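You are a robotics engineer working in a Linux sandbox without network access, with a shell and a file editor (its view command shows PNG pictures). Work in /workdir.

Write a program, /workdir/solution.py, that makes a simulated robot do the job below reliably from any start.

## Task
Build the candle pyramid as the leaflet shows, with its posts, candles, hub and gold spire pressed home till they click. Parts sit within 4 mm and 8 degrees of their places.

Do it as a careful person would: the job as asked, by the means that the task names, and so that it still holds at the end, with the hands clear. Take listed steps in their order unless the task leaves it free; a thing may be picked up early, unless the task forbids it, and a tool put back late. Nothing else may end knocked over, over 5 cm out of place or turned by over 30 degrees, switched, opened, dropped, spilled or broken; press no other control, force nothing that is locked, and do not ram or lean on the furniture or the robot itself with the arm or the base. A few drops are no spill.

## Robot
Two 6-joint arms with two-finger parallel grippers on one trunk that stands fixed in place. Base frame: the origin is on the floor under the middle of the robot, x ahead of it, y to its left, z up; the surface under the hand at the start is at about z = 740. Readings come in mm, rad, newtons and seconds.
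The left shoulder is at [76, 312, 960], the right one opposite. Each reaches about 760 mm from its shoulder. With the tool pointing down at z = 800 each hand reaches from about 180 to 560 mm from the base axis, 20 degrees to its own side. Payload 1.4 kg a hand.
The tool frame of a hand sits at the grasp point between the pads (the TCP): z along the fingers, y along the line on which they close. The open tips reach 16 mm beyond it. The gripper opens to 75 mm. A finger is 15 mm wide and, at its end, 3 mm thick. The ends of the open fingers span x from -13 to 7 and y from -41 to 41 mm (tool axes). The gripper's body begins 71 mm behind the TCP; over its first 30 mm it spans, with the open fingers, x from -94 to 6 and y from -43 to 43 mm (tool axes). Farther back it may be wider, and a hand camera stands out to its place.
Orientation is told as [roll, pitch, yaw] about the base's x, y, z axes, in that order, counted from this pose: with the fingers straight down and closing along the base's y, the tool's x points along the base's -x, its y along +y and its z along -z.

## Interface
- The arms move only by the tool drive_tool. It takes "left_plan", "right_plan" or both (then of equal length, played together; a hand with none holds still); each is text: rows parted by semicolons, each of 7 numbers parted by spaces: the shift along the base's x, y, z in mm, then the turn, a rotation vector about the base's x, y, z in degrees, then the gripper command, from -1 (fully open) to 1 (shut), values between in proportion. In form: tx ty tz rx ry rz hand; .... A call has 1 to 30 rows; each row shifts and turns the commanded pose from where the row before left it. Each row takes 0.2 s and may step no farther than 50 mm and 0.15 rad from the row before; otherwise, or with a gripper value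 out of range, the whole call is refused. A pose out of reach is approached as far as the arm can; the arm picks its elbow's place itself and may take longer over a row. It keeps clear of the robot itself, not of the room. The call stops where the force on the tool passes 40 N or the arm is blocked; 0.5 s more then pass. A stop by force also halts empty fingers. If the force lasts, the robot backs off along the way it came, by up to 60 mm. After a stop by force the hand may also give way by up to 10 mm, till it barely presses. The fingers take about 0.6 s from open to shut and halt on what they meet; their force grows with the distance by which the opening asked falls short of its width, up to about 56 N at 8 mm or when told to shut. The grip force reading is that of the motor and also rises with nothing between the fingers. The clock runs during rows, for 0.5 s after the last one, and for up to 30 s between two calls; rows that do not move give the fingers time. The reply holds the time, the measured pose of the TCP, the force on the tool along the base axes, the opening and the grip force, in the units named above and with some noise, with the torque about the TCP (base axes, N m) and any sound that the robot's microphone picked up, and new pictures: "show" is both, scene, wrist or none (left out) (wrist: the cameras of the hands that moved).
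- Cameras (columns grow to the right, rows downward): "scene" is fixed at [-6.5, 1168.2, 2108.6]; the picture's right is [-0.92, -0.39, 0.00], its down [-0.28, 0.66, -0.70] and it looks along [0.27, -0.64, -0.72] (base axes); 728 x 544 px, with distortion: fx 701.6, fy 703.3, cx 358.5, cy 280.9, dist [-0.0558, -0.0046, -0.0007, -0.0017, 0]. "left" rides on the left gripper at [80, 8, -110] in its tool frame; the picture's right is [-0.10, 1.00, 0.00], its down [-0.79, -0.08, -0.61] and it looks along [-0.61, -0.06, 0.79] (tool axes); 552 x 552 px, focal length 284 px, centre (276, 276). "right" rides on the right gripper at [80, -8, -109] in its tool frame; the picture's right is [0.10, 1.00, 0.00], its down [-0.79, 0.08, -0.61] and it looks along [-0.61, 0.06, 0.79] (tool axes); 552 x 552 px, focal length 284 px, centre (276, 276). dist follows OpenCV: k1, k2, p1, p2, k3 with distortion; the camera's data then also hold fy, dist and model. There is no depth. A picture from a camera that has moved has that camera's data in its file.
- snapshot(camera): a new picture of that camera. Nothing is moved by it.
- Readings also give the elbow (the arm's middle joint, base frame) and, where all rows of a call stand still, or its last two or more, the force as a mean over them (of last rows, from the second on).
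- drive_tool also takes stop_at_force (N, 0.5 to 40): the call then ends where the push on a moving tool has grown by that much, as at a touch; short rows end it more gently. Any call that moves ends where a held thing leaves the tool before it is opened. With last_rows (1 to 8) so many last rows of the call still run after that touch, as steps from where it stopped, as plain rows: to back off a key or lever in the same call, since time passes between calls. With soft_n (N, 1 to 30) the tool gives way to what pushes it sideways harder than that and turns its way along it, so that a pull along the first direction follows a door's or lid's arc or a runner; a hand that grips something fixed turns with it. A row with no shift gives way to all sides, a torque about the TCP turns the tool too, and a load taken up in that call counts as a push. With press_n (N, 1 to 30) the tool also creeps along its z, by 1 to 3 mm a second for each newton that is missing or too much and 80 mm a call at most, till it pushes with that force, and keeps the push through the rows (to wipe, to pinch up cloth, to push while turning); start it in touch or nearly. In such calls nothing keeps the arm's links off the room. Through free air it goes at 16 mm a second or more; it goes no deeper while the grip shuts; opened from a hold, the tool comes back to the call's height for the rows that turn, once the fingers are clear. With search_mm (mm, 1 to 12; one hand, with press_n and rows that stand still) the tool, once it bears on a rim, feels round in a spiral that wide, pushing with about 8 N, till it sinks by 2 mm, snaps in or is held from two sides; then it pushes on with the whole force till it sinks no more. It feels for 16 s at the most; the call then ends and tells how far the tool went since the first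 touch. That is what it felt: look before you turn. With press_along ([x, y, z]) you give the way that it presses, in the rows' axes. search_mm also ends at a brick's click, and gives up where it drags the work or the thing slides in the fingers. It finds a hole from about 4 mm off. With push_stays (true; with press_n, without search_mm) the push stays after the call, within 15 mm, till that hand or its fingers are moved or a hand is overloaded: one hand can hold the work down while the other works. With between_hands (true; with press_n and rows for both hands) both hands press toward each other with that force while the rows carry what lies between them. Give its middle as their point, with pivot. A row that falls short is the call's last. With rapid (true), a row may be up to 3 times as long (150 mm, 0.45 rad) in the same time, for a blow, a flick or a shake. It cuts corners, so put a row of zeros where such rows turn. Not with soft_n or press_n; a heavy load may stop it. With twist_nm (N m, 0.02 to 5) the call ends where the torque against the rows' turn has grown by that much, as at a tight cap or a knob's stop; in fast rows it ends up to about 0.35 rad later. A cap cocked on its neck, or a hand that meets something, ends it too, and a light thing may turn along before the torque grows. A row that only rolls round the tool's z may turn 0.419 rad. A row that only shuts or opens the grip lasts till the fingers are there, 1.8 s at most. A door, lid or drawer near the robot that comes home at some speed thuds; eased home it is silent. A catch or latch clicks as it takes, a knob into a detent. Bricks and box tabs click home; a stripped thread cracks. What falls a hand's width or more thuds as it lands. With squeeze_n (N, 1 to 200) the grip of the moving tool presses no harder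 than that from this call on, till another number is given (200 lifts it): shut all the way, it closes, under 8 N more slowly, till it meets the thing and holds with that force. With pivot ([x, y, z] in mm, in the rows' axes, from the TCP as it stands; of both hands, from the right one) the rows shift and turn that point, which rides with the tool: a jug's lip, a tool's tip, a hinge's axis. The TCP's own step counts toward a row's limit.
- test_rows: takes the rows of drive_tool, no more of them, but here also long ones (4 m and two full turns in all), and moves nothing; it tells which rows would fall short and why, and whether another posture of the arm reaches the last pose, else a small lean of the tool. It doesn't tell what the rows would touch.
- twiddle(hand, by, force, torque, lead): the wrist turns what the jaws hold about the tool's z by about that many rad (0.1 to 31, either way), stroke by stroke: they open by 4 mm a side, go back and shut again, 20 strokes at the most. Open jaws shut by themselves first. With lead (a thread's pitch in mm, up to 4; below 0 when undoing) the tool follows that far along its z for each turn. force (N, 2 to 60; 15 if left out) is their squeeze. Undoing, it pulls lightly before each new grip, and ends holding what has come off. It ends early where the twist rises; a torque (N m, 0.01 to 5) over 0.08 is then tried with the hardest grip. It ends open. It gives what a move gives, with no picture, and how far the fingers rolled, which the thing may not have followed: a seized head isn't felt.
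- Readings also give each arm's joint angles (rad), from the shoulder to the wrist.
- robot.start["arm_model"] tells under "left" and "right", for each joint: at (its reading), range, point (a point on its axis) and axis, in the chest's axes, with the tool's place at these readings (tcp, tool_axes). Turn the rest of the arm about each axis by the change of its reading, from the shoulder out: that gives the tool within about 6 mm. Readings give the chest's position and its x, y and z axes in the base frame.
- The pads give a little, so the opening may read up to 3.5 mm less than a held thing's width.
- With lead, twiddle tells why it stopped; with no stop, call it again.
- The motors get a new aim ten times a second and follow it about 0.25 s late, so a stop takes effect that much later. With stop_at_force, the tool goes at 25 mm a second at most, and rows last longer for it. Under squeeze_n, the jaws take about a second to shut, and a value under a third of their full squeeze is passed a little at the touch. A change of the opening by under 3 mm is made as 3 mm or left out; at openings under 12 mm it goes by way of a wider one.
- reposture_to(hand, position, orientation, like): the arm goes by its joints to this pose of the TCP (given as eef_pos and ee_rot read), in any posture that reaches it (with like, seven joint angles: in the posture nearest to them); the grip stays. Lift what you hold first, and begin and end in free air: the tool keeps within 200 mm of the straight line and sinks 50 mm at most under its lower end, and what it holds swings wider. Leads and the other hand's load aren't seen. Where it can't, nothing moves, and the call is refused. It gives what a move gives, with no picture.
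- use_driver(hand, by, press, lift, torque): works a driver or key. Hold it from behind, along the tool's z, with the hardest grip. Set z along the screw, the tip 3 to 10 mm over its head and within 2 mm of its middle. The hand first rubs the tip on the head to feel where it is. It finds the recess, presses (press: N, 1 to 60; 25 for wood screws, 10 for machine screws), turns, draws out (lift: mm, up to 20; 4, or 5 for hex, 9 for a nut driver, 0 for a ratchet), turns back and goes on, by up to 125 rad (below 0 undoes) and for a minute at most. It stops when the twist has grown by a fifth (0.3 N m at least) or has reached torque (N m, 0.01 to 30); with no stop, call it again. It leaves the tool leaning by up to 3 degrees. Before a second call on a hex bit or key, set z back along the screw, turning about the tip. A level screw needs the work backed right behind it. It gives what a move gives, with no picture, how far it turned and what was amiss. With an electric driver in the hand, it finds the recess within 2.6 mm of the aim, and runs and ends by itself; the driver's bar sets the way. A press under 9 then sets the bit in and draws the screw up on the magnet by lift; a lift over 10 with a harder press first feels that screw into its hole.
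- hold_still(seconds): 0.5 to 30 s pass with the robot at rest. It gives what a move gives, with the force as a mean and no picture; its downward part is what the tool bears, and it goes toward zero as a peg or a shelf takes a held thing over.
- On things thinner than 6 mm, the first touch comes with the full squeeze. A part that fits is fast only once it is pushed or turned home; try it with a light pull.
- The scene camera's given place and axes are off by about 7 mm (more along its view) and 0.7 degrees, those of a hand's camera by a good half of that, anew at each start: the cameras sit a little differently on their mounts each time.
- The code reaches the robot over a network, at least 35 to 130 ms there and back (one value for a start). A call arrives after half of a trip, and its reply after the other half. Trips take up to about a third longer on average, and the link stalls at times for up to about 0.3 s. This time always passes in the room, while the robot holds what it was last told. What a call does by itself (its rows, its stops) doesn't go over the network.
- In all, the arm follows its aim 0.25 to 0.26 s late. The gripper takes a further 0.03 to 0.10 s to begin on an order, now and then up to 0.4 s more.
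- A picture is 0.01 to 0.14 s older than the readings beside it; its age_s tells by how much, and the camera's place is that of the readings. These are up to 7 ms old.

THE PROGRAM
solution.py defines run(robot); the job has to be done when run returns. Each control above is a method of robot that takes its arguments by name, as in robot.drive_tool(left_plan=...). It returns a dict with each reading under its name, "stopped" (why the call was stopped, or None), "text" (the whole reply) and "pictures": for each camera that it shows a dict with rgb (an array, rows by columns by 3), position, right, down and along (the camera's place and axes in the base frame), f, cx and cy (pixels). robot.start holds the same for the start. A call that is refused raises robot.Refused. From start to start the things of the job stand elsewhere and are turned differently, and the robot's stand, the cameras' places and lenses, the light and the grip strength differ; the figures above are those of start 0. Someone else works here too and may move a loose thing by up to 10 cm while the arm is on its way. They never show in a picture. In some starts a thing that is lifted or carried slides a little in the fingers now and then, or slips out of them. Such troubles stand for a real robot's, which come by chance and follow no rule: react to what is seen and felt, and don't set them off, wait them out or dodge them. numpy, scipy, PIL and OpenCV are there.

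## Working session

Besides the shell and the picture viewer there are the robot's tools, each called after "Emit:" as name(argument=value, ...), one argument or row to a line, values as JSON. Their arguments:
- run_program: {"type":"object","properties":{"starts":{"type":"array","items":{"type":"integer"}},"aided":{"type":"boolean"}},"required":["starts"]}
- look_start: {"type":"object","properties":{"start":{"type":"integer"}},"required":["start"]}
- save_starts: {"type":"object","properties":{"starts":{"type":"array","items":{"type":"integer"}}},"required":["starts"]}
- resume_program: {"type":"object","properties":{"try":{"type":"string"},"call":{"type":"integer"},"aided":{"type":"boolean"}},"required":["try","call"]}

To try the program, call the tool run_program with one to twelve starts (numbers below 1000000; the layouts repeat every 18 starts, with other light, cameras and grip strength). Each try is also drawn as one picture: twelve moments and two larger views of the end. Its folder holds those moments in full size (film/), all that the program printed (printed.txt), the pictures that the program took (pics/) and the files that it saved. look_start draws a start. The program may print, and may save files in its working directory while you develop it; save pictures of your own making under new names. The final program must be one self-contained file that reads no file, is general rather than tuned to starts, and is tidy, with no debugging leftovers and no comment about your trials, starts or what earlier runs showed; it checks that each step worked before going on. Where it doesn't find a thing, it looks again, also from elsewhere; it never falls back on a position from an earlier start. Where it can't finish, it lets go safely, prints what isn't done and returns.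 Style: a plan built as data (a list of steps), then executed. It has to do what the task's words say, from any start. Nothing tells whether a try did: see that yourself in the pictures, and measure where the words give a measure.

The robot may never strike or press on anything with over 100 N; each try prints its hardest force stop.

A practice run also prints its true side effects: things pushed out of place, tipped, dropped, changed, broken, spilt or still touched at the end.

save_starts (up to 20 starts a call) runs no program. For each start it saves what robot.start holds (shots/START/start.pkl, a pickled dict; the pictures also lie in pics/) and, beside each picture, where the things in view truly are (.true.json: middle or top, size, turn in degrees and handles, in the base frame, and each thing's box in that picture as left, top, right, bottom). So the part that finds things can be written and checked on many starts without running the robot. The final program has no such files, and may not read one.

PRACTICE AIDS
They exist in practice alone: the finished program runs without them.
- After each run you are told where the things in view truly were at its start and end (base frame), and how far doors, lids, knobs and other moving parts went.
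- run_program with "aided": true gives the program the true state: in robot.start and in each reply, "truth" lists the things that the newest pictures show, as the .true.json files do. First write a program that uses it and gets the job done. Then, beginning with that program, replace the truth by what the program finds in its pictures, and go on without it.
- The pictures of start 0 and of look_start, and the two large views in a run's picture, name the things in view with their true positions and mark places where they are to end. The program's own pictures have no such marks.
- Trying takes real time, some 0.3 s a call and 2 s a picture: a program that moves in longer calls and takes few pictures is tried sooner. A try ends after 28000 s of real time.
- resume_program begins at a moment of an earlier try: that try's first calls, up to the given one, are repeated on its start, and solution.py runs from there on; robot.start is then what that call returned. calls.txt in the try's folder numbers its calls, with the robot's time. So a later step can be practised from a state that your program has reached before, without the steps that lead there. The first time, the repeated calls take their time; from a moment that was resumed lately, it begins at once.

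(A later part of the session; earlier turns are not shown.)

```bash
cd /workdir && cat src/60_sight.py src/65_moves.py src/70_grips.py
```

```text
# ---------------------------------------------------------------- seeing

class Trouble(Exception):
    """Something went wrong that a new look and another try may mend."""


SEEN, SURE, FOUND = 0.3, 0.45, 0.56     # shares of a model's edges that the picture bears out


def rests(kind, lying=False):
    """The poses in which a thing may rest on the table at the origin."""
    if not lying:
        yaws = np.arange(-45, 46, 9) if kind in RACKS else np.arange(0, max(kind.period / DEG, 1), 12)
        return [at(0, 0, 0, yaw * DEG) for yaw in (yaws if kind not in (HUB, TURNTABLE) else [0])]
    return []


def merit(quality, bodies):
    """The share of these bodies' edges that matched, and how many edge points show."""
    pairs = np.array([quality[body] for body in bodies if body in quality]).reshape(-1, 2)
    return pairs[:, 0] @ pairs[:, 1] / max(pairs[:, 1].sum(), 1), pairs[:, 1].sum()


class Sight:
    """Keeps the world up to date with the hand cameras' pictures."""

    def __init__(self, robot, world):
        self.robot, self.world = robot, world
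        self.quality = {}

    def picture(self, arm):
        view = View(self.robot.snapshot(camera=arm.name)["pictures"][arm.name])
        view.arm = arm
        return view

    def calibrate(self, arm):
        """Finds from the fingers' edges how the camera sits on its mount."""
        view = self.picture(arm)
        for _ in range(2):
            self.world.fit(view, arm.fingers)

    def refine(self, view):
        """Fits all parts to the picture, without heeding those that do not match it."""
        world = self.world
        saved = world.save()
        self.quality = world.fit(view, world.parts)
        good = [body for body, (share, _) in self.quality.items() if share > SEEN]
        if len(good) < len(self.quality):
            world.restore(saved)
            self.quality.update(world.fit(view, good))

    def look(self, arm, *needed):
        """Takes a picture. What is not where it was is sought in it; the needed things have to show."""
        world, view = self.world, self.picture(arm)
        for body in world.parts:
            if body.parent is None:
                world.loosen(body, spread(0.1, 0, 0, 0.05))
        self.refine(view)
        for body in [body for body in world.parts if body.parent is None or body in needed]:
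            share, count = merit(self.quality, [body])
            if share < SURE and count >= (10 if body in needed else 40):
                self.mend(view, body)
        for body in needed:
            if merit(self.quality, [body])[0] < SEEN:
                raise Trouble(f"the {body.kind.name} does not show where it should")
        return view

    def mend(self, view, body):
        """Tries whether a body that matches poorly has slipped a little, or has been moved."""
        world, family = self.world, self.world.family(body)
        saved, before = world.save(), merit(self.quality, family)[0]
        world.loosen(body, spread(6, 0, 0, 4) if body.parent is None else spread(3, 4))
        quality = world.fit(view, family)
        if merit(quality, family)[0] > max(SURE, before + 0.08):
            self.refine(view)
            return
        world.restore(saved)
        if body.parent is None and before < SEEN:
            if self.locate(view, body, near=body.pose()):
                self.refine(view)

    def locate(self, view, body, near=None, lying=False):
        """Seeks a thing on the table in this picture, and returns whether it was found."""
        world, family = self.world, self.world.family(body)
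        saved, old = world.save(), body.pose()
        solids = [(member.solid, inverse(old) @ member.pose()) for member in family]
        body.found = False
        world.arrange(view)
        view.balance()
        guesses = near is not None and len(family) > 1 and [at(0, 0, 0, heading(old) + k * 9 * DEG) for k in range(-5, 6)]
        tried, best = [], (FOUND, None)
        for _, T in candidates(view, unexplained(view), solids, guesses or rests(body.kind, lying)):
            gaps = [gap_between(T, other) for other in tried]
            if len(tried) == 4 or any(np.linalg.norm(gap * (1, 1, 1, 40, 40, 40)) < 14 for gap in gaps):
                continue
            if near is not None and np.linalg.norm(gap_between(T, near)[:2]) > 140:
                continue
            tried.append(T)
            world.put_as_seen(body, T, view)
            world.fit(view, family)
            if body.kind in (HUB, TURNTABLE) and len(family) == 1:
                self.find_spin(view, body)
            share, count = merit(world.fit(view, family), family)
            if share > best[0] and count >= 14:
                best = share, world.save()
            world.restore(saved)
        world.restore(best[1] or saved)
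        return best[1] is not None

    def match(self, view, bodies):
        """The share of these bodies' edges that the picture shows just where they are thought to be."""
        self.world.arrange(view)
        trusts = [0.0]
        for body in bodies:
            _, pixels, normals, materials = view.outline(body.solid, body.pose())
            if len(pixels):
                offsets, scores = view.edge_scores(pixels, normals, materials, 4)
                trusts += list(pick_edges(offsets, scores, np.zeros(len(pixels)), np.full(len(pixels), 1.5))[1])
        return np.mean(trusts)

    def find_spin(self, view, body):
        """Turns a body about its axis to where its pegs or slots match the picture best."""
        local, family = body.local, self.world.family(body)
        period = body.kind.period if len(family) == 1 else 2 * np.pi

        def match_at(spin):
            body.local = local @ at(0, 0, 0, spin)
            return self.match(view, family)

        match_at(max(np.arange(-period / 2, period / 2, 5 * DEG), key=match_at))
        self.world.loosen(body, spread(0, 0, 0, 3))


# ---------------------------------------------------------------- moving

def gripper_points(opening):
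    """Points on the fingers and on the rest of the gripper, in the tool's frame."""
    fingers = [finger.skin[::3] + (0, side * opening / 2, 0) for side, finger in zip((1, -1), FINGERS)]
    return np.vstack(fingers), np.vstack([PALM.skin, CAMERA.skin])


class Obstacles:
    """The table and the surfaces of some (solid, pose) pairs."""

    def __init__(self, solids):
        self.tree = cKDTree(np.vstack([carry(T, solid.skin) for solid, T in solids] + [np.zeros((1, 3))]))

    def clearance(self, points, enough=25.0):
        return min(self.tree.query(points, distance_upper_bound=enough)[0].min(), points[:, 2].min() - TABLE, enough)


def placed(bodies):
    return [(body.solid, body.pose()) for body in bodies]


class Moves:
    """Drives the arms. Friction leaves each joint short of its command, so commands lead by as much."""

    def __init__(self, robot, world):
        self.robot, self.world = robot, world
        self.clicked = False

    def send(self, arm, commands):
        """Plays a list of joint commands, one row each, or more where a step is too long."""
        rows, last, grip = [], arm.forward(arm.command)[0], 1 - 2 * arm.opening / OPENING
        for command in commands:
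            T = arm.forward(command)[0]
            step = gap_between(last, T)
            count = int(max(np.linalg.norm(step[:3]) / 48, np.linalg.norm(step[3:]) / 0.145)) + 1
            rows += [" ".join(f"{x:.4f}" for x in (*step[:3] / count, *step[3:] / count / DEG, grip))] * count
            last = T
        for first in range(0, len(rows), 30):
            reply = self.robot.drive_tool(**{arm.name + "_plan": ";".join(rows[first:first + 30])})
            self.world.take(reply)
            self.clicked |= "click" in reply["text"]
            if reply["stopped"] or "out of reach" in reply["text"]:
                arm.command = arm.angles
                raise Trouble(f"the {arm.name} arm stopped short")
        arm.command = commands[-1]

    def glide(self, arm, path, stride=40.0, free=True):
        """Goes through these joint readings. In free air it learns by how much the joints trail."""
        commands, last, run = [arm.command], arm.angles, np.zeros(6)
        for goal in path:
            way = goal - last
            moving = abs(way) > 0.0008
            run = np.where(moving & (way * run < 0), 0, run) + way * moving
            lead = np.where(run > 0, arm.trail[1], arm.trail[0])
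            length = np.linalg.norm(gap_between(arm.forward(last)[0], arm.forward(goal)[0])[:3])
            count = int(max(length, 350 * abs(way).max()) / stride) + 1
            for k in range(0 if len(commands) == 1 else 1, count + 1):
                commands.append(np.where(run != 0, last + way * k / count - lead, commands[-1]))
            last = goal
        self.send(arm, commands[1:] + commands[-1:])
        rest = arm.angles - arm.command
        if free and abs(arm.angles - last).max() > 0.06:
            arm.command = arm.angles - lead
        elif free:
            for row, way in enumerate((run < -0.004, run > 0.004)):
                arm.trail[row] += 0.45 * way * (rest - arm.trail[row])

    def line(self, arm, *goals, stride=15.0, free=True):
        """Goes along straight lines through these true poses of the tool."""
        path, T = [], arm.pose()
        for goal in goals:
            step = gap_between(T, goal)
            count = int(max(np.linalg.norm(step[:3]), 150 * np.linalg.norm(step[3:])) / stride) + 1
            path += [arm.angles_for(moved(T, step * (k + 1) / count)) for k in range(count)]
            T = goal
        if arm.slack(np.array(path)).min() < -0.1:
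            raise Trouble(f"the {arm.name} arm does not reach")
        self.glide(arm, path, 1.5 * stride, free)

    def rise(self, arm, height):
        self.line(arm, shifted(arm.pose(), UP * height), free=False)

    def settle(self, arm, goal, point, tolerance, tries=4):
        """Comes down to the goal, till the point of the tool lies that near to its place sideways."""
        for attempt in range(tries):
            error = carry(goal, point) - carry(arm.pose(), point)
            if np.linalg.norm(error[:2]) < tolerance and abs(error[2]) < 1.2:
                return
            self.line(arm, *([shifted(goal, UP * 6)] if attempt or error[2] > -6 or np.linalg.norm(error[:2]) > 2 else []), goal)

    def bear(self, arm, angles, force, point):
        """The command with which the arm, held at these readings, pushes with a force at a point of the tool."""
        T, jacobian, _ = arm.forward(angles)
        torque = jacobian.T @ np.r_[force, np.cross(T[:3, :3] @ point, force)]
        share = np.clip(0.5 + torque / STIFFNESS / (arm.trail[0] - arm.trail[1]), 0, 1)
        return angles + torque / STIFFNESS - share * arm.trail[1] - (1 - share) * arm.trail[0]

    def push(self, arm, force, point, sink=0.0):
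        goal = self.bear(arm, arm.angles_for(shifted(arm.pose(), -UP * sink)), -UP * force, point)
        count = int(abs(goal - arm.command).max() / 0.04) + 1
        self.send(arm, list(np.linspace(arm.command, goal, count + 1)[1:]) + [goal])

    def relax(self, arm):
        self.push(arm, 0.0, np.zeros(3))

    def grip(self, arm, opening):
        arm.opening = min(opening, OPENING)
        self.send(arm, [arm.command])

    def travel(self, arm, goal):
        """Goes to a pose by the shortest of some arched ways that keeps clear of everything."""
        world = self.world
        other = world.arms[OTHER_HAND[arm.name]]
        things = [body for body in world.parts if body is not arm.load] + other.fingers + [other.palm]
        obstacles = Obstacles(placed(things) + [(CAMERA, other.pose())])
        cloud = np.vstack(gripper_points(max(arm.opening, arm.gap)))[::2]
        if arm.load:
            cloud = np.vstack([cloud, carry(arm.load.local, arm.load.solid.skin[::3])])
        ends = (arm.pose(), goal)
        room = [obstacles.clearance(carry(T, cloud)) for T in ends]
        farthest = max(LEAFLET, *(beyond(carry(T, cloud)) for T in ends)) + 5

        def arch(T, height):
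            inward = np.r_[unit(arm.foot - T[:2, 3]), 0]
            levels = sorted({0, min(height, 70), height})
            return [arm.angles_for(shifted(T, UP * level + inward * 0.7 * max(0, level - 70))) for level in levels]

        def shortfall(path):
            worst = 0.0
            for a, b in zip(path, path[1:]):
                for angles in np.linspace(a, b, int(abs(b - a).max() / 0.04) + 2)[1:]:
                    T = arm.pose_at(angles)
                    points = carry(T, cloud)
                    need = min(24, *(r - 2 + 0.25 * np.linalg.norm((T - end)[:3, 3]) for r, end in zip(room, ends)))
                    worst = max(worst, need - obstacles.clearance(points), beyond(points) - farthest)
                    if worst > 12:
                        return worst
            return worst

        ups, downs = ([arch(T, height) for height in (0, 35, 70, 120, 180, 240)] for T in ends)
        paths = [np.array(up + down[::-1]) for up in ups for down in downs]
        paths = [path for path in paths if arm.slack(path[1:]).min() > -0.02]
        best = (12, None)
        for path in sorted(paths, key=lambda path: np.linalg.norm(np.diff(path, axis=0), axis=1).sum()):
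            best = min(best, (shortfall(path), path), key=lambda pair: pair[0])
            if best[0] <= 0:
                break
        if best[1] is None:
            raise Trouble(f"the {arm.name} arm finds no clear way")
        self.glide(arm, best[1][1:])


LEAFLET = 650.0


def beyond(points):
    """How far the points reach toward the leaflet, which leans back behind the work."""
    return np.max(points[:, 0] - 0.25 * (points[:, 2] - TABLE) - 2 * np.maximum(abs(points[:, 1] + 100) - 300, 0))


# ---------------------------------------------------------------- choosing grips

PITCHES = np.array([15, 22, 30, 37, 44, 50, 56, 62]) * DEG
LOWEST_CORNER = np.array([6.5, 0.0, 16.0])


def grips(kind):
    """Tool poses in a part's frame, by hold and pitch and then by heading, and a cost for each."""
    tools, costs = [], []
    for rank, (forward, height) in enumerate(kind.holds):
        for pitch in PITCHES:
            tool = tool_at((forward - 1, 0, height), -pitch) @ pose(-LOWEST_CORNER)
            foot = carry(inverse(tool), -UP * 10) - (80, 0, -110)
            aslant = np.arccos(unit(foot) @ (-0.61, 0, 0.79))
            tools.append([at(0, 0, 0, 2 * np.pi * k / kind.headings) @ tool for k in range(kind.headings)])
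            costs.append(0.2 * rank + 0.4 * ((pitch - 35 * DEG) / (25 * DEG)) ** 2 + lack(-aslant, -32 * DEG, 12 * DEG))
    return np.array(tools), np.array(costs)


def lack(value, enough, scale):
    return (np.maximum(enough - value, 0) / scale) ** 2


def hover_height(kind, T, tool):
    """How far over its grip the hand has to be for the fingertips to clear the part."""
    return max(45.0, carry(T, kind.solid.skin)[:, 2].max() - tool[2, 3] + 36)


class Access:
    """How well an arm can hold a part that has the pose T, for each grip. Collisions are checked on demand."""

    def __init__(self, arm, kind, T, obstacles, margin):
        self.arm, self.kind, self.pose, self.obstacles = arm, kind, T, obstacles
        self.grips, costs = grips(kind)
        self.fingers, self.body = gripper_points(min(kind.width + 2 * margin, OPENING))
        tools = moved(np.eye(4), -np.r_[(arm.effects @ arm.errors)[:3], 0, 0, 0]) @ T @ self.grips
        tools[..., :3, :3] = turn(-(arm.effects @ arm.errors)[3:]) @ tools[..., :3, :3]
        angles = arm.solve(tools)
        tools[..., 2, 3] += 70
        slack = np.minimum(arm.slack(angles), arm.slack(arm.solve(tools)) + 0.04)
        self.cost = costs[:, None] + 2 * lack(slack, 0.3, 0.25) + 0.5 * (angles[..., 4] - np.pi / 2) ** 2 + 0.2 * angles[..., 5] ** 2
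        self.cost[(slack < 0.06) | (tools[..., 2, 2] > -0.2)] = np.inf
        self.checked = np.zeros(self.cost.shape, bool)
        self.own = Obstacles([(kind.solid, T)])

    def check(self, index):
        if self.checked[index]:
            return
        self.checked[index] = True
        tool = self.pose @ self.grips[index]
        fingers, body = carry(tool, self.fingers), carry(tool, self.body)
        near = min(self.obstacles.clearance(fingers + UP * lift, 8) for lift in (0, 8, 20))
        far = min(self.own.clearance(body) + 4, *(self.obstacles.clearance(body + UP * lift) for lift in (0, 25, 50)))
        self.cost[index] += np.inf if near < 0.8 or far < 7 else lack(near, 7, 5) + 2 * lack(far, 22, 14)


def best_grip(pick, place, period):
    """The cheapest grip that suits both ends, as (cost, grip at the pick, like grip at the place)."""
    rows, headings = pick.cost.shape
    stride = max(1, round(headings * period / (2 * np.pi)))
    while True:
        alike = place.cost.reshape(rows, -1, stride)
        total = pick.cost + np.tile(alike.min(1), headings // stride)
        row, side = np.unravel_index(total.argmin(), total.shape)
        other = alike[row, :, side % stride].argmin() * stride + side % stride
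        if total.min() == np.inf or pick.checked[row, side] and place.checked[row, other]:
            return total.min(), pick.grips[row, side], place.grips[row, other]
        pick.check((row, side))
        place.check((row, other))
```

```bash
cd /workdir && cat src/80_build.py src/90_plan.py tmp/dev.py; cat tmp/lib.py tmp/mg.py
```

```text
# ---------------------------------------------------------------- building

PICK_MARGIN, PLACE_MARGIN = 8.0, 3.0        # of each open finger from the part
ATTEMPTS = 6


def viewpoint(arm, target, distance, elevation, side=0.0):
    """The tool pose from which the camera sees a point, well below the fingertips."""
    out = np.subtract(target[:2], arm.foot)
    azimuth = np.arctan2(out[1], out[0]) + side * DEG
    eye = target - distance * turn(UP * azimuth) @ turn((0, elevation * DEG, 0))[:, 0]
    return tool_at(eye, (elevation - 72) * DEG, azimuth) @ pose(-arm.camera.local[:3, 3])


def alike(kind, T, near):
    """The pose T, turned about its axis to the like one that is nearest to another pose."""
    R = T[:3, :3].T @ near[:3, :3]
    spin = np.arctan2(R[1, 0] - R[0, 1], R[0, 0] + R[1, 1])
    return T @ at(0, 0, 0, spin - (wrap(spin, kind.period) if kind.period else 0))


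class Builder:
    def __init__(self, robot):
        self.world = World(robot.start)
        self.sight, self.moves = Sight(robot, self.world), Moves(robot, self.world)
        self.base, self.turntable = self.world.all(BASE)[0], self.world.all(TURNTABLE)[0]
        self.active = None

    # ------------------------------------------------------------ finding

    def home(self, arm):
        return tool_at((285, np.sign(arm.foot[1]) * 330, 1000), -15 * DEG)

    def use(self, arm):
        """Parks the other arm, if that one worked last."""
        if self.active not in (None, arm):
            self.moves.travel(self.active, self.home(self.active))
        self.active = arm

    def missing(self):
        return [body for body in self.world.kit if body.parent is None and not body.found]

    def look_for(self, arm, target, distance, elevation, side, things):
        self.use(arm)
        self.moves.travel(arm, viewpoint(arm, np.r_[target, TABLE], distance, elevation, side))
        view = self.sight.look(arm)
        if [body for body in things if self.sight.locate(view, body)]:
            self.sight.refine(view)

    def survey(self):
        """Looks over the table with both hands till every thing is found."""
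        arms = list(self.world.arms.values())
        for arm in arms:
            self.sight.calibrate(arm)
        for arm in arms:
            self.moves.glide(arm, [arm.angles_for(self.home(arm))])
        for arm in arms[::-1]:
            sign = np.sign(arm.foot[1])
            for (x, y), distance, elevation, side in (((470, 330), 400, 50, 0), ((500, 120), 430, 44, 12), ((460, 30), 370, 58, -14)):
                wanted = [body for body in self.missing() if body.kind is BASE or (body.kind in LEFT_SIDE) == (sign > 0)]
                self.look_for(arm, (x, sign * y), distance, elevation, sign * side, wanted)
        self.search()

    def search(self):
        """Looks for what is missing from more and more places."""
        for distance, elevation, side in ((380, 56, 18), (400, 46, -22)):
            for x, y in ((400, 200), (560, 300), (560, -400), (560, -200), (400, -250), (560, 60)):
                if not self.missing():
                    return
                self.look_for(self.world.arms[HANDS[y < 0]], (x, y), distance, elevation, side, self.missing())
        if self.missing():
            raise Trouble(f"the {self.missing()[0].kind.name} is not to be seen")

    # ------------------------------------------------------------ choosing

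    def obstacles(self, part):
        return Obstacles(placed(body for body in self.world.parts if body is not part))

    def carry_plan(self, part, goal, arms):
        """The cheapest (cost, arm, grip, grip at the goal) that takes a part to a pose."""
        obstacles, kind, plans = self.obstacles(part), part.kind, []
        margin = PLACE_MARGIN if kind is VANE else PICK_MARGIN
        for arm in arms:
            pick, place = Access(arm, kind, part.pose(), obstacles, margin), Access(arm, kind, goal, obstacles, PLACE_MARGIN)
            cost, grip, last = best_grip(pick, place, kind.period)
            plans.append((cost, arm, grip, last))
        return min(plans, key=lambda plan: plan[0])

    # ------------------------------------------------------------ handling

    def take(self, arm, part, grip):
        """Closes the fingers on a part."""
        world, moves, sight, kind = self.world, self.moves, self.sight, part.kind
        self.use(arm)
        arm.opening = min(kind.width + 2 * (PICK_MARGIN - 2 * (kind is VANE)), OPENING)
        planned = part.pose() @ grip
        moves.travel(arm, shifted(planned, UP * hover_height(kind, part.pose(), planned)))
        sight.look(arm, part)
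        if np.linalg.norm(gap_between(planned, part.pose() @ grip) * (1, 1, 1, 60, 60, 60)) > 16:
            raise Trouble(f"the {kind.name} has been moved")
        moves.line(arm, shifted(part.pose() @ grip, UP * 40), shifted(part.pose() @ grip, UP * 14))
        sight.look(arm, part)
        moves.settle(arm, part.pose() @ grip, np.zeros(3), 1.0)
        moves.grip(arm, 0.0)
        if not kind.width - 6 < arm.gap < kind.width + 4:
            raise Trouble(f"the fingers missed the {kind.name}")

    def pick(self, arm, part, grip):
        self.take(arm, part, grip)
        self.world.hand_over(part, arm, np.array([0.4, 1.0, 0.4, 0.015, 0.015, 0.015]))
        arm.load, part.seat = part, None
        self.moves.rise(arm, part.kind.depth + 22)
        self.look_at_load(arm)

    def look_at_load(self, arm, *needed):
        self.world.loosen(arm.load, spread(0.15, 0.4))
        self.sight.look(arm, arm.load, *needed)

    def let_go(self, arm, parent):
        """Opens the fingers and draws the hand up. The part stays on this parent."""
        part, moves = arm.load, self.moves
        moves.relax(arm)
        moves.grip(arm, arm.gap + 2 * PLACE_MARGIN + 1.5)
        self.world.hand_over(part, parent, spread(0.7, 1.0))
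        arm.load = None
        moves.rise(arm, hover_height(part.kind, part.pose(), arm.pose()))

    def insert(self, arm, host, seat, grip):
        """Brings the held part over its seat on the host, sinks it in and presses it home."""
        world, moves, part = self.world, self.moves, arm.load
        kind = part.kind
        spin = inverse(seat) @ alike(kind, seat, seat @ grip @ part.local)

        def goal(height):
            return shifted(host.pose() @ seat @ spin, UP * height) @ inverse(part.local)

        def height():
            return part.pose()[2, 3] - (host.pose() @ seat)[2, 3]

        def foot():
            return carry(part.local, (0, 0, part.solid.skin[:, 2].min()))

        planned = goal(0)
        moves.travel(arm, goal(kind.depth + (50 if kind is CROWN else 24)))
        self.look_at_load(arm, host)
        if np.linalg.norm(gap_between(planned, goal(0))[:2]) > 25:
            raise Trouble(f"the {host.kind.name} has been moved")
        if kind is CROWN:
            moves.settle(arm, goal(38), foot(), 0.8)
            self.look_at_load(arm, host)
        for attempt in range(8):
            moves.line(arm, goal(kind.depth + 12), goal(kind.depth + 3))
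            self.look_at_load(arm, host)
            aside = np.r_[ring(0.5 * attempt ** 0.5, 1, 2.4 * attempt)[0], 0]
            moves.settle(arm, shifted(goal(kind.depth + 3), aside), foot(), 0.5)
            moves.clicked = False
            moves.line(arm, shifted(goal(kind.depth - 5), aside), free=False)
            if height() > kind.depth - 3:
                moves.push(arm, 3.0, foot())
            if height() < kind.depth - 3 and self.sink(arm, height, foot()):
                return
            self.look_at_load(arm, host)
            moves.relax(arm)
            moves.line(arm, shifted(arm.pose(), UP * (kind.depth + 6 - height())), free=False)
            world.loosen(self.base, spread(0.7, 0, 0, 0.4))
        raise Trouble(f"the {kind.name} does not go into its seat")

    def sink(self, arm, height, foot):
        """Takes a part that has entered its seat to the bottom. Returns whether it got there."""
        moves, kind = self.moves, arm.load.kind
        moves.line(arm, shifted(arm.pose(), -UP * (height() + 1)), free=False)
        for force in (4, 9, 15, 22, 29, 35) if kind.click else (2, 4, 7):
            if moves.clicked if kind.click else force > 2 and height() < 1.5:
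                break
            moves.push(arm, force, foot, np.clip(height(), 0, 4))
        return moves.clicked if kind.click else height() < 2.5

    def misfit(self, part, host, seat):
        """Distance and angle between a part and its seat."""
        gap = gap_between(alike(part.kind, host.pose() @ seat, part.pose()), part.pose())
        return np.linalg.norm(gap[:3]), np.linalg.norm(gap[3:])

    def spin_rotor(self, yaw):
        """Turns the turntable, with all that it carries, to this angle on the base."""
        world, moves, rotor = self.world, self.moves, self.turntable
        for _ in range(8):
            wanted = wrap(yaw - heading(rotor.local))
            if abs(wanted) < 3.5 * DEG:
                return
            handles = [body for kind in (VANE, SPIRE) for body in world.all(kind) if body.seat] or [rotor]
            strokes = int(abs(wanted) / (75 * DEG)) + 1
            plans = (self.spin_plan(handles, wanted / count) for count in (strokes, strokes + 1, 2 * strokes + 2))
            cost, arm, handle, grip, angle = next((plan for plan in plans if plan[0] < 12), (np.inf,) * 5)
            if cost == np.inf:
                raise Trouble("no hand can turn the turntable")
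            self.take(arm, handle, grip)
            axis, tool = pose(rotor.pose()[:3, 3]), arm.pose()
            steps = np.linspace(0, angle, int(abs(angle) / (6 * DEG)) + 2)[1:]
            moves.line(arm, *(axis @ at(0, 0, 0, a) @ inverse(axis) @ tool for a in steps), free=False)
            rotor.local = at(0, 0, 0, gap_between(tool, arm.pose())[5]) @ rotor.local
            world.loosen(rotor, spread(0.4, 0.3, 0, 3))
            world.loosen(self.base, spread(1.0, 0, 0, 0.5))
            moves.relax(arm)
            moves.grip(arm, arm.gap + 2 * PLACE_MARGIN + 1.5)
            moves.rise(arm, hover_height(handle.kind, handle.pose(), arm.pose()))
            self.sight.look(arm, handle)
        raise Trouble("the turntable does not turn as it should")

    def spin_plan(self, handles, angle):
        rotor, plans = self.turntable, []
        local = rotor.local
        for arm in self.world.arms.values():
            for handle in handles:
                ends = []
                for rotor.local in (at(0, 0, 0, angle) @ local, local):
                    ends.append(Access(arm, handle.kind, handle.pose(), self.obstacles(handle), PLACE_MARGIN + 1))
                cost, grip, _ = best_grip(ends[1], ends[0], 2 * np.pi)
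                plans.append((cost + 1.5 * (arm is not self.active), arm, handle, grip, angle))
        return min(plans, key=lambda plan: plan[0])

    # ------------------------------------------------------------ one step

    def fit_part(self, step):
        world = self.world
        host, arms = world.all(step.host)[0], list(world.arms.values())
        parts = [body for body in world.all(step.kind) if not body.seat]

        def plans():
            return min(((*self.carry_plan(part, host.pose() @ step.seat, arms), part) for part in parts), key=lambda plan: plan[0])

        if self.turntable in host.chain() and step.kind is not HUB:
            local, costs = self.turntable.local, {}
            for angle in (0, 30, -30, 60, -60, 90, -90, 120, -120, 150, -150, 180):
                self.turntable.local = at(0, 0, 0, angle * DEG) @ local
                costs[angle] = plans()[0] + (2 + abs(angle) / 60) * (angle != 0)
                if costs[angle] < 3 + abs(angle) / 60:
                    break
            self.turntable.local = local
            self.spin_rotor(heading(local) + min(costs, key=costs.get) * DEG)
        cost, arm, grip, last, part = plans()
        if cost == np.inf:
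            self.pass_on(parts, host.pose() @ step.seat)
            cost, arm, grip, last, part = plans()
        self.pick(arm, part, grip)
        self.insert(arm, host, step.seat, last)
        self.let_go(arm, host)
        self.sight.look(arm, part)
        distance, angle = self.misfit(part, host, step.seat)
        if distance > 2.5 or angle > 6 * DEG:
            raise Trouble(f"the {part.kind.name} does not sit")
        part.seat = step
        world.put(part, host, alike(part.kind, host.pose() @ step.seat, part.pose()), spread(0.3, 0.4, 0.2, 2))

    def pass_on(self, parts, goal):
        raise Trouble("no hand reaches")


LEFT_SIDE = (POST_RACK, TURNTABLE, FIR, TOADSTOOL)


# ---------------------------------------------------------------- the plan

class Step:
    """Set a part of this kind in a seat on the host."""

    def __init__(self, kind, host, place, height, yaw=0.0):
        self.kind, self.host, self.seat = kind, host, at(*place, height, yaw * DEG)


AXIS = (0, 0)
PLAN = [
    Step(TURNTABLE, BASE, AXIS, WASHER_TOP, -40),
    Step(TOADSTOOL, TURNTABLE, PEGS[1], DISC_TOP),
    *(Step(FIR, TURNTABLE, PEGS[k], DISC_TOP) for k in (0, 2)),
    *(Step(POST, BASE, HOLES[k], BASE_TOP) for k in (2, 0, 1)),
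    *(Step(CANDLE, BASE, CUPS[k], 21.2) for k in (2, 0, 1)),
    Step(CROWN, BASE, AXIS, BASE_TOP + POST_TOP),
    Step(HUB, TURNTABLE, AXIS, SHAFT_TOP, 30),
    *(Step(VANE, HUB, ring(SLOT, 1, k * 60 * DEG)[0], HUB_TOP, k * 60) for k in range(6)),
    Step(SPIRE, HUB, AXIS, HUB_TOP),
]


# ======== development harness
import pickle, time, os, glob, functools, traceback, sys
np.set_printoptions(linewidth=220, suppress=True, precision=2)
LOG = open('out.txt', 'w'); T0 = time.time(); ST = {'calls': 0, 'time': 0, 'depth': 0, 'pic': 0, 'truth': []}
def note(*a): print('%3d %4d' % (ST['calls'], ST['time']), ' ' * ST['depth'], *a, file=LOG, flush=True)
def brief(x):
    if isinstance(x, Arm): return x.name
    if isinstance(x, Body): return x.kind.name if x.kind else '?'
    if isinstance(x, Kind): return x.name
    if isinstance(x, Step): return x.kind.name
    if isinstance(x, np.ndarray) and x.shape == (4, 4):
        z = x[:3, 2]; return '<%.1f %.1f %.1f p%d h%d>' % (*x[:3, 3], np.degrees(np.arccos(min(1, abs(z[2])))), np.degrees(np.arctan2(x[0, 1] * -1, x[1, 1])))
    if isinstance(x, (float, np.floating)): return '%.2f' % x
    if isinstance(x, (int, str, bool, np.bool_)) or x is None: return str(x)
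    if isinstance(x, tuple) and len(x) < 7: return '(' + ' '.join(map(brief, x)) + ')'
    return ''
def trace(cls, name, after=None):
    f = getattr(cls, name)
    @functools.wraps(f)
    def g(self, *a, **k):
        if after is None: note(name, *map(brief, a))
        ST['depth'] += 1
        try: r = f(self, *a, **k)
        finally: ST['depth'] -= 1
        if after: note(name, *after(self, r, *a, **k))
        return r
    setattr(cls, name, g)
class Spy:
    def __init__(s, robot): s.robot, s.start, s.Refused = robot, robot.start, robot.Refused
    def __getattr__(s, n):
        def call(**k):
            r = getattr(s.robot, n)(**k); ST['calls'] += 1; ST['time'] = r.get('time', ST['time'])
            if 'left_eef_pos' in r: ST['last'] = (r['time'], r['left_eef_pos'], r['right_eef_pos'])
            extra = [l for l in r['text'].split('\n') if l and not l.startswith(('time', 'left_', 'right_', 'chest', 'picture')) and 'joints allow' not in l]
            if extra and n != 'snapshot': note('!!', ' / '.join(extra)[:400])
            if 'truth' in r and r.get('pictures'): ST['truth'] = r['truth']
            return r
        return call
def tip(arm):
    b = arm.load
    return carry(b.pose(), (0, 0, b.solid.skin[:, 2].min())) if b else arm.pose()[:3, 3]
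def off(self, arm):
    if not arm.load or 'seat' not in ST: return ''
    host, seat = ST['seat']; T = host.pose() @ seat; d = tip(arm) - carry(T, (0, 0, arm.load.solid.skin[:, 2].min()))
    return 'OFF %s tilt %.1f' % (d, np.degrees(np.arccos(min(1, arm.load.pose()[2, 2]))))
TRUE = {'pyramid base': (BASE, 32), 'turntable': (TURNTABLE, 81), 'little fir': (FIR, 27), 'little toadstool': (TOADSTOOL, 20.5), 'turned post': (POST, 63.5), 'red candle': (CANDLE, 35), 'fan hub': (HUB, 16)}
_look = Sight.look
def look(self, arm, *needed):
    pic = self.picture; keep = []
    self.picture = lambda a: keep.append(pic(a)) or keep[-1]
    try: return _look(self, arm, *needed)
    finally:
        del self.picture
        v = keep[0]; self.world.arrange(v); im = cv2.resize(v.rgb.astype('u1')[:, :, ::-1], None, fx=2, fy=2, interpolation=cv2.INTER_CUBIC)
        for b in self.world.parts + arm.fingers:
            for p in v.outline(b.solid, b.pose())[1]: cv2.circle(im, tuple(int(x) for x in ((p + .5) * 2 - .5) * 16), 12, (255, 0, 255), -1, cv2.LINE_AA, 4)
        cv2.imwrite('v%04d.jpg' % ST['calls'], im[::-1, ::-1][330:])
        pickle.dump((v.rgb.astype('u1'), arm.name, v.pose, arm.pose(), arm.gap, [(b.kind.name, b.pose(), self.quality.get(b), b is arm.load) for b in self.world.parts], ST['truth']), open('p%04d.pkl' % ST['calls'], 'wb'))
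        q = self.quality; show = list(needed) + [b for b in q if b not in needed and b.kind and (b.kind is BASE or q[b][0] < SURE and q[b][1] > 30)]
        note('look', arm.name, ' '.join('%s %.2f/%d' % (b.kind.name[:6], *q.get(b, (0, 0))) for b in show), off(self, arm), 'hand %s' % arm.load.local[:3, 3] if arm.load else '')
Sight.look = look
for n in ('take', 'pick', 'let_go', 'spin_rotor', 'fit_part', 'sink', 'search', 'pass_on', 'recover'):
    if hasattr(Builder, n): trace(Builder, n)
_insert = Builder.insert
def insert(self, arm, host, seat, *a):
    ST['seat'] = host, seat; note('insert')
    try: return _insert(self, arm, host, seat, *a)
    finally: ST.pop('seat')
Builder.insert = insert
trace(Builder, 'misfit', lambda s, r, *a: ('%.2f mm %.1f deg' % (r[0], r[1] / DEG),))
trace(Builder, 'spin_plan', lambda s, r, *a: (brief(r),))
trace(Sight, 'locate', lambda s, r, v, b, **k: (b.kind.name, r, brief(b.pose()) if r else ''))
trace(Sight, 'mend', lambda s, r, v, b: (b.kind.name, s.quality.get(b), brief(b.pose())))
trace(Moves, 'travel', lambda s, r, arm, T: (arm.name, brief(T), gap_between(T, arm.pose())[:3], 'q3 %.2f' % arm.angles[2]))
trace(Moves, 'line', lambda s, r, arm, *T, **k: (brief(T[-1]), 'err', gap_between(T[-1], arm.pose())[:3], 'F', arm.force, off(s, arm)))
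trace(Moves, 'push', lambda s, r, arm, f, *a: (f, 'F', arm.force, 'gap', arm.gap, off(s, arm)))
trace(Moves, 'grip', lambda s, r, arm, o: (brief(o), 'gap', arm.gap, 'F', arm.force))
class Pack(pickle.Pickler):
    def persistent_id(s, o):
        if isinstance(o, (Kind, Solid, Step)): return next(i for i, x in enumerate(shared()) if x is o)
        if isinstance(o, Spy): return 'robot'
        if isinstance(o, type) and o.__name__ in CLASSES: return o.__name__
class Unpack(pickle.Unpickler):
    def persistent_load(s, i): return s.robot if i == 'robot' else globals()[i] if isinstance(i, str) else shared()[i]
CLASSES = 'Builder World Arm Body Sight Moves'.split()
def shared():
    kinds = [BASE, POST_RACK, VANE_RACK, TURNTABLE, FIR, TOADSTOOL, POST, CANDLE, CROWN, HUB, VANE, SPIRE]
    return kinds + [k.solid for k in kinds] + FINGERS + [PALM] + PLAN
def key(last): return '%.1f_%s' % (last[0], '_'.join('%.0f' % x for x in (*last[1], *last[2])))
def checkpoint(b, index):
    a = b.active; b.moves.send(a, [a.command])
    with open('ck_%s.pkl' % key(ST['last']), 'wb') as f: Pack(f).dump((b, index, ST['calls']))
    note('CHECKPOINT before step', index, 'call', ST['calls'], 'real %d s' % (time.time() - T0))
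def begin(robot):
    robot = Spy(robot); st = robot.start
    if st.get('time', 0) > 1:
        f = sorted(glob.glob('/workdir/runs/*/ck_%s.pkl' % key((st['time'], st['left_eef_pos'], st['right_eef_pos']))))[-1]
        u = Unpack(open(f, 'rb')); u.robot = robot; b, index, ST['calls'] = u.load(); return b, index
    return Builder(robot), -1
def run(robot):
    b, first = begin(robot)
    try:
        if first < 0: b.survey(); first = 0; checkpoint(b, 0)
        for i in range(first, min(len(PLAN), first + STEPS)):
            b.fit_part(PLAN[i]); checkpoint(b, i + 1)
    except Exception:
        note(traceback.format_exc()); print(traceback.format_exc()[-300:])
import pickle,sys,time,os,json,glob
for f in sorted(glob.glob('/workdir/src/[0-8]*.py')): exec(compile(open(f).read(),f,'exec'))
np.set_printoptions(linewidth=220,suppress=True,precision=2)
NAMES={'pyramid base':BASE,'turntable':TURNTABLE,'little fir':FIR,'little toadstool':TOADSTOOL,'crown plate':CROWN,'fan vane':VANE,'turned post':POST,'red candle':CANDLE,'fan hub':HUB}
def shot(k):
    d=pickle.load(open(f'/workdir/shots/{k}/start.pkl','rb')); d['truth']=[t for c in ('scene','left','right') for t in json.load(open(f'/workdir/shots/{k}/pics/000_{c}.true.json'))['things']]; return d
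def draw(v,bodies,sc=2,flip=True):
    im=cv2.resize(v.rgb.astype('u1')[:,:,::-1],None,fx=sc,fy=sc,interpolation=cv2.INTER_CUBIC)
    for b in bodies:
        s,T=b if isinstance(b,tuple) else (b.solid,b.pose())
        for p in v.outline(s,T)[1]:
            q=((p+.5)*sc-.5)*16; cv2.circle(im,tuple(int(x) for x in q),int(6*min(sc,2)),(255,0,255),-1,cv2.LINE_AA,4)
    return im[::-1,::-1].copy() if flip else im
import sys,cv2,numpy as np
# usage: mg.py out cols scale [crop=x0,y0,x1,y1] [flip] files...
out,cols,sc=sys.argv[1],int(sys.argv[2]),float(sys.argv[3]); a=sys.argv[4:]
crop=None;flip=False
if a[0].startswith('crop='): crop=[int(v) for v in a[0][5:].split(',')]; a=a[1:]
if a[0]=='flip': flip=True;a=a[1:]
ims=[]
for f in a:
    im=cv2.imread(f)
    if crop: im=im[crop[1]:crop[3],crop[0]:crop[2]]
    if flip: im=im[::-1,::-1]
    im=cv2.resize(im,None,fx=sc,fy=sc,interpolation=cv2.INTER_CUBIC if sc>1 else cv2.INTER_AREA)
    cv2.putText(im,f.split('/')[-1][:-4],(4,16),0,.55,(0,255,255),1,cv2.LINE_AA); ims.append(im)
H=max(i.shape[0] for i in ims);W=max(i.shape[1] for i in ims)
ims=[np.pad(i,((0,H-i.shape[0]),(0,W-i.shape[1]),(0,0))) for i in ims]
while len(ims)%cols: ims.append(ims[0]*0)
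cv2.imwrite(out,np.vstack([np.hstack(ims[i:i+cols]) for i in range(0,len(ims),cols)]))
```

```bash
cd /workdir && cat runs/011_start3/out.txt | cut -c1-170; ls runs/011_start3 | head -80 | tr '\n' ' '
```

```text
  5    6  travel right <325.0 -309.4 978.7 p21 h-4> [-0.18  1.03 -1.71] q3 2.02
  6    6  look right   
  6    6  locate base True <465.8 -18.4 740.0 p0 h0>
  6    6  locate vane rack True <346.6 -382.5 740.0 p0 h-1>
  6    6  locate crown plate True <604.4 -292.9 740.0 p0 h89>
  6    6  locate hub True <499.6 -483.3 740.0 p0 h-12>
  6    6  locate spire False 
  7   15  travel right <309.4 -144.4 983.0 p27 h10> [0.88 0.89 0.22] q3 1.99
  8   15  look right base 0.83/254  
  8   15  locate spire True <590.6 -462.8 740.0 p0 h0>
  9   17  travel right <388.7 -94.4 971.3 p14 h48> [ 0.79 -0.49  1.98] q3 1.36
 10   17  look right base 0.80/275  
 11   20  travel right <285.0 -330.0 1000.0 p14 h0> [ 0.11  0.99 -0.63] q3 1.94
 12   22  travel left <331.5 310.6 973.1 p21 h4> [ 0.17 -1.88 -2.03] q3 2.03
 13   22  look left base 0.83/123  
 13   22  locate post rack True <496.2 301.6 740.0 p0 h6>
 13   22  locate turntable True <557.7 144.0 740.0 p0 h-1>
 13   22  locate fir True <366.0 289.9 740.0 p0 h0>
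 13   22  locate fir False 
 13   22  locate toadstool True <396.7 185.3 740.0 p0 h0>
 14   29  travel left <316.6 143.8 978.1 p27 h-10> [ 0.85  0.87 -0.83] q3 2.00
 15   29  look left base 0.77/248  
 15   29  locate fir False 
 16   31  travel left <393.1 90.6 964.9 p14 h-48> [0.48 0.9  1.18] q3 1.38
 17   31  look left base 0.81/262  
 17   31  locate fir False 
 17   31  search
 18   34   travel left <297.0 188.0 969.7 p15 h1> [-0.25 -0.09  0.39] q3 1.96
 19   34   look left base 0.80/221  
 19   34   locate fir False 
 20   37   travel left <464.5 259.3 969.7 p15 h18> [-0.54  1.33  1.51] q3 1.31
 21   37   look left base 0.84/73  
 21   37   locate fir False 
 22   40   travel left <285.0 330.0 1000.0 p14 h0> [-0.09  0.53 -0.37] q3 1.95
 23   42   travel right <450.3 -402.8 976.1 p15 h6> [-1.24 -0.93  0.1 ] q3 1.30
 24   42   look right base 0.88/59  
 24   42   locate fir False 
 25   44   travel right <459.9 -244.7 976.1 p15 h29> [0.32 1.96 0.53] q3 1.28
 26   44   look right base 0.80/263  
 26   44   locate fir False 
 27   47   travel right <297.7 -289.4 976.1 p15 h26> [-1.94  0.51  0.16] q3 2.02
 28   47   look right base 0.84/166  
 28   47   locate fir True <276.5 146.6 740.0 p0 h0>
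 29   49  CHECKPOINT before step 0 call 29 real 101 s
 29   49  fit_part turntable
 29   49   pick left turntable <-5.4 0.9 101.7 p37 h-10>
 29   49    take left turntable <-5.4 0.9 101.7 p37 h-10>
 30   51     travel right <285.0 -330.0 1000.0 p14 h0> [0.22 1.34 0.36] q3 1.94
 31   54     travel left <546.9 148.5 938.0 p36 h-10> [1.03 1.   0.75] q3 1.41
 32   54     look left turnta 0.86/173 base 0.88/48  
 33   56     line <546.7 148.0 855.7 p36 h-10> err [ 0.02 -1.42  1.3 ] F [0.4 0.1 1.1] 
 34   56     look left turnta 0.74/228 base 0.81/94  
 35   57     line <546.0 147.8 841.7 p36 h-10> err [-0.29  0.27  0.9 ] F [ 0.  -0.6  0.7] 
 36   58     grip 0.00 gap 10.7 F [-0.85  0.39  0.35]
 37   60    line <545.5 148.1 905.8 p37 h-10> err [-2.85  1.12 -7.91] F [ 0.1  0.4 -1.3] 
 38   60    look left turnta 0.73/182 base 0.81/99  hand [57.09 -0.2  84.32]
 38   60   insert
 39   63   travel left <454.5 -17.3 929.6 p36 h-49> [-0.36  1.86 -0.  ] q3 1.45
 40   63   look left turnta 0.80/177 base 0.88/49 OFF [-0.64  3.78 65.35] tilt 0.6 hand [57.23 -0.24 83.92]
 41   65   line <454.2 -17.4 908.3 p36 h-49> err [-0.9   0.36 -0.02] F [0.3 0.  0.6] OFF [-1.33  0.37 44.97] tilt 0.2
 42   65   look left turnta 0.81/175 base 0.88/71 OFF [-1.93  1.43 43.42] tilt 0.4 hand [57.28 -0.26 83.7 ]
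 43   67   line <454.1 -17.5 908.2 p36 h-49> err [ 0.85 -0.3  -0.51] F [ 0.4 -0.2  0.2] OFF [ 1.14 -0.59 44.51] tilt 0.2
 44   68   line <454.1 -17.5 908.2 p36 h-49> err [ 0.04  1.78 -1.39] F [-0.3  0.8 -0.5] OFF [-0.3  2.1 43.6] tilt 0.3
 45   69   line <454.1 -17.5 908.2 p36 h-49> err [ 0.54  0.75 -1.67] F [ 1.1  0.8 -0.4] OFF [ 0.78  0.96 43.33] tilt 0.2
 46   71   line <454.1 -17.5 908.2 p36 h-49> err [-0.29  0.71 -1.32] F [ 0.   0.1 -1.1] OFF [-0.52  0.89 43.67] tilt 0.2
 47   72   line <454.1 -17.5 900.2 p36 h-49> err [ 0.97 -0.62  5.31] F [-0.3  0.   2.4] OFF [ 1.53 -0.63 42.33] tilt 0.4
 48   73   push 3.0 F [ 0.4 -0.9  4.2] gap 10.7 OFF [ 1.3   0.06 41.96] tilt 0.3
 49   73   look left turnta 0.82/178 base 0.89/70 OFF [ 2.45  0.36 42.22] tilt 0.4 hand [57.35 -0.28 83.59]
 50   75   push 0.0 F [-0.7  0.5 -0.3] gap 10.7 OFF [ 3.37  0.11 43.07] tilt 0.6
 51   76   line <456.3 -17.4 911.1 p37 h-49> err [-0.35  0.25 -4.27] F [-0.1 -0.1 -1.1] OFF [ 2.73  0.53 43.72] tilt 0.4
 52   77   line <453.9 -17.6 908.1 p36 h-49> err [ 0.5   0.48 -1.75] F [0.5 0.6 0.3] OFF [ 0.66  0.49 43.26] tilt 0.1
 53   77   look left turnta 0.82/178 base 0.89/69 OFF [-0.34  1.35 42.68] tilt 0.3 hand [57.36 -0.28 83.48]
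 54   79   line <453.4 -17.6 908.1 p37 h-49> err [ 1.05 -0.46 -1.22] F [0.4 1.  0. ] OFF [ 0.74 -0.17 43.78] tilt 0.1
 55   80   line <453.4 -17.6 908.1 p37 h-49> err [-0.28  0.2  -1.92] F [ 0.5 -1.4  0. ] OFF [-1.15  0.89 43.06] tilt 0.3
 56   82   line <453.4 -17.6 908.1 p37 h-49> err [ 0.83 -0.68 -0.62] F [ 0.6 -0.6  0.2] OFF [ 0.57 -0.31 44.38] tilt 0.1
 57   83   line <453.4 -17.6 908.1 p37 h-49> err [-0.49  0.42 -1.9 ] F [ 1.  -1.1 -0.3] OFF [-1.32  1.15 43.07] tilt 0.3
 58   84   line <453.4 -17.6 900.1 p37 h-49> err [-0.44  0.06  1.34] F [ 1.5 -0.7 -0.2] OFF [-0.87  0.35 38.34] tilt 0.0
 58   84   sink left  
 59   86    line <453.0 -17.5 862.1 p37 h-49> err [-0.4  -0.02  4.85] F [ 0.5 -0.3 -0.1] OFF [-0.95 -0.    3.87] tilt 0.2
 60   87    push 2 F [ 1.  -0.6  3.7] gap 10.7 OFF [-0.82  0.81  1.71] tilt 0.4
 61   88    push 4 F [-0.1 -1.2  7.6] gap 10.7 OFF [-0.82  1.62  1.43] tilt 0.3
 61   88   let_go left base
 62   89    push 0.0 F [-0.4 -0.8 -0.4] gap 10.7 
 63   90    grip 18.20 gap 18.7 F [-0.45 -0.07 -0.32]
 64   92    line <453.1 -16.1 962.2 p37 h-49> err [-1.42  1.04 -5.08] F [-0.6 -0.2 -1. ] 
 65   92   look left turnta 0.88/183 base 0.87/99  
 65   92   misfit 1.48 mm 0.5 deg
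 66   93  CHECKPOINT before step 1 call 66 real 204 s
 66   93  fit_part toadstool
 66   93   spin_rotor -0.70
 66   93   pick left toadstool <-7.0 2.5 33.0 p44 h-19>
 66   93    take left toadstool <-7.0 2.5 33.0 p44 h-19>
 67   98     travel left <386.8 187.1 818.0 p43 h-19> [ 1.26 -1.93  3.98] q3 2.58
 68   98     look left toadst 0.79/69 base 0.63/127  
 69  101     line <387.0 187.2 787.0 p43 h-19> err [ 1.14 -0.13  1.  ] F [-0.7  0.2  1.5] 
 70  101     look left toadst 0.81/67 base 0.66/86  
 71  102     line <387.0 187.0 773.0 p43 h-19> err [1.01 0.05 1.43] F [0.2 0.1 1. ] 
 72  104     line <387.0 187.0 773.0 p43 h-19> err [ 2.3  -0.41  2.01] F [0.3 0.5 0.8] 
 73  105     line <387.0 187.0 773.0 p43 h-19> err [ 0.99 -0.2   0.6 ] F [-0.1  0.3  0.9] 
 74  107     line <387.0 187.0 773.0 p43 h-19> err [0.2  0.16 0.8 ] F [ 0.9 -1.1  0.8] 
 75  108     grip 0.00 gap 23.1 F [0.19 0.22 0.89]
 76  109    line <387.6 186.7 802.2 p44 h-19> err [-1.58  0.54 -2.15] F [-0.1  0.4 -0.7] 
 77  109    look left toadst 0.81/67 base 0.66/110  hand [18.26  0.84 29.65]
 77  109   insert
 78  112   travel left <426.0 4.0 834.6 p47 h-39> [-0.06  1.91  1.76] q3 2.07
 79  112   look left toadst 0.72/50 turnta 0.82/149 base 0.77/228 OFF [ 1.17  2.27 31.19] tilt 0.7 hand [18.21  0.87 29.76]
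 80  114   line <425.5 4.6 813.6 p47 h-39> err [-0.89  1.48 -0.63] F [ 1.  -0.2  0.7] OFF [-0.95  1.72  9.31] tilt 0.2
 81  114   look left toadst 0.78/59 turnta 0.75/133 base 0.72/249 OFF [-0.63  2.18  9.14] tilt 0.6 hand [18.2   0.95 29.8 ]
 82  116   line <425.5 4.7 813.5 p47 h-39> err [-0.14 -1.52  1.04] F [ 0.2 -0.5  1.5] OFF [-0.01 -1.73 11.11] tilt 0.7
 83  117   line <425.5 4.7 813.5 p47 h-39> err [-0.93  0.46 -1.3 ] F [-0.7  0.2  1.1] OFF [-1.05  0.45  8.68] tilt 0.4
 84  119   line <425.5 4.7 813.5 p47 h-39> err [-0.25  0.95 -0.78] F [-0.5 -0.6  2. ] OFF [-0.28  1.11  9.19] tilt 0.1
 85  120   line <425.5 4.7 813.5 p47 h-39> err [ 1.03 -0.47  0.3 ] F [-1.4  0.6  0.7] OFF [ 1.18 -0.58 10.35] tilt 0.6
 86  121   line <425.5 4.7 805.5 p47 h-39> err [0.3  0.05 0.22] F [-0.3 -0.4  0.7] OFF [0.31 0.14 2.2 ] tilt 0.2
 86  121   sink left  
 87  122    line <425.8 4.8 802.6 p47 h-39> err [ 0.26 -0.32  0.82] F [ 0.1 -0.9  1.9] OFF [ 0.62 -0.23 -0.16] tilt 0.3
 88  123    push 2 F [-0.1 -0.5  2.7] gap 23.1 OFF [ 0.3   0.35 -0.77] tilt 0.2
 88  123   let_go left turntable
 89  124    push 0.0 F [ 0.4 -0.5 -0.3] gap 23.1 
 90  126    grip 30.60 gap 31.1 F [-0.2   0.21  0.05]
 91  127    line <425.9 4.7 848.4 p47 h-39> err [-0.98  0.3  -2.95] F [-0.3 -0.1 -0.3] 
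 92  127   look left toadst 0.83/66 base 0.77/228  
 92  127   misfit 0.47 mm 1.4 deg
 93  129  CHECKPOINT before step 2 call 93 real 278 s
calls.txt ck_129.0_429_4_848_289_-327_1005.pkl ck_49.0_285_332_998_299_-287_977.pkl ck_93.9_456_-16_959_289_-327_1004.pkl film film.png out.txt p0006.pkl p0008.pkl p0010.pkl p0013.pkl p0015.pkl p0017.pkl p0019.pkl p0021.pkl p0024.pkl p0026.pkl p0028.pkl p0032.pkl p0034.pkl p0038.pkl p0040.pkl p0042.pkl p0049.pkl p0053.pkl p0065.pkl p0068.pkl p0070.pkl p0077.pkl p0079.pkl p0081.pkl p0092.pkl pics printed.txt solution.py v0006.jpg v0008.jpg v0010.jpg v0013.jpg v0015.jpg v0017.jpg v0019.jpg v0021.jpg v0024.jpg v0026.jpg v0028.jpg v0032.jpg v0034.jpg v0038.jpg v0040.jpg v0042.jpg v0049.jpg v0053.jpg v0065.jpg v0068.jpg v0070.jpg v0077.jpg v0079.jpg v0081.jpg v0092.jpg 
```

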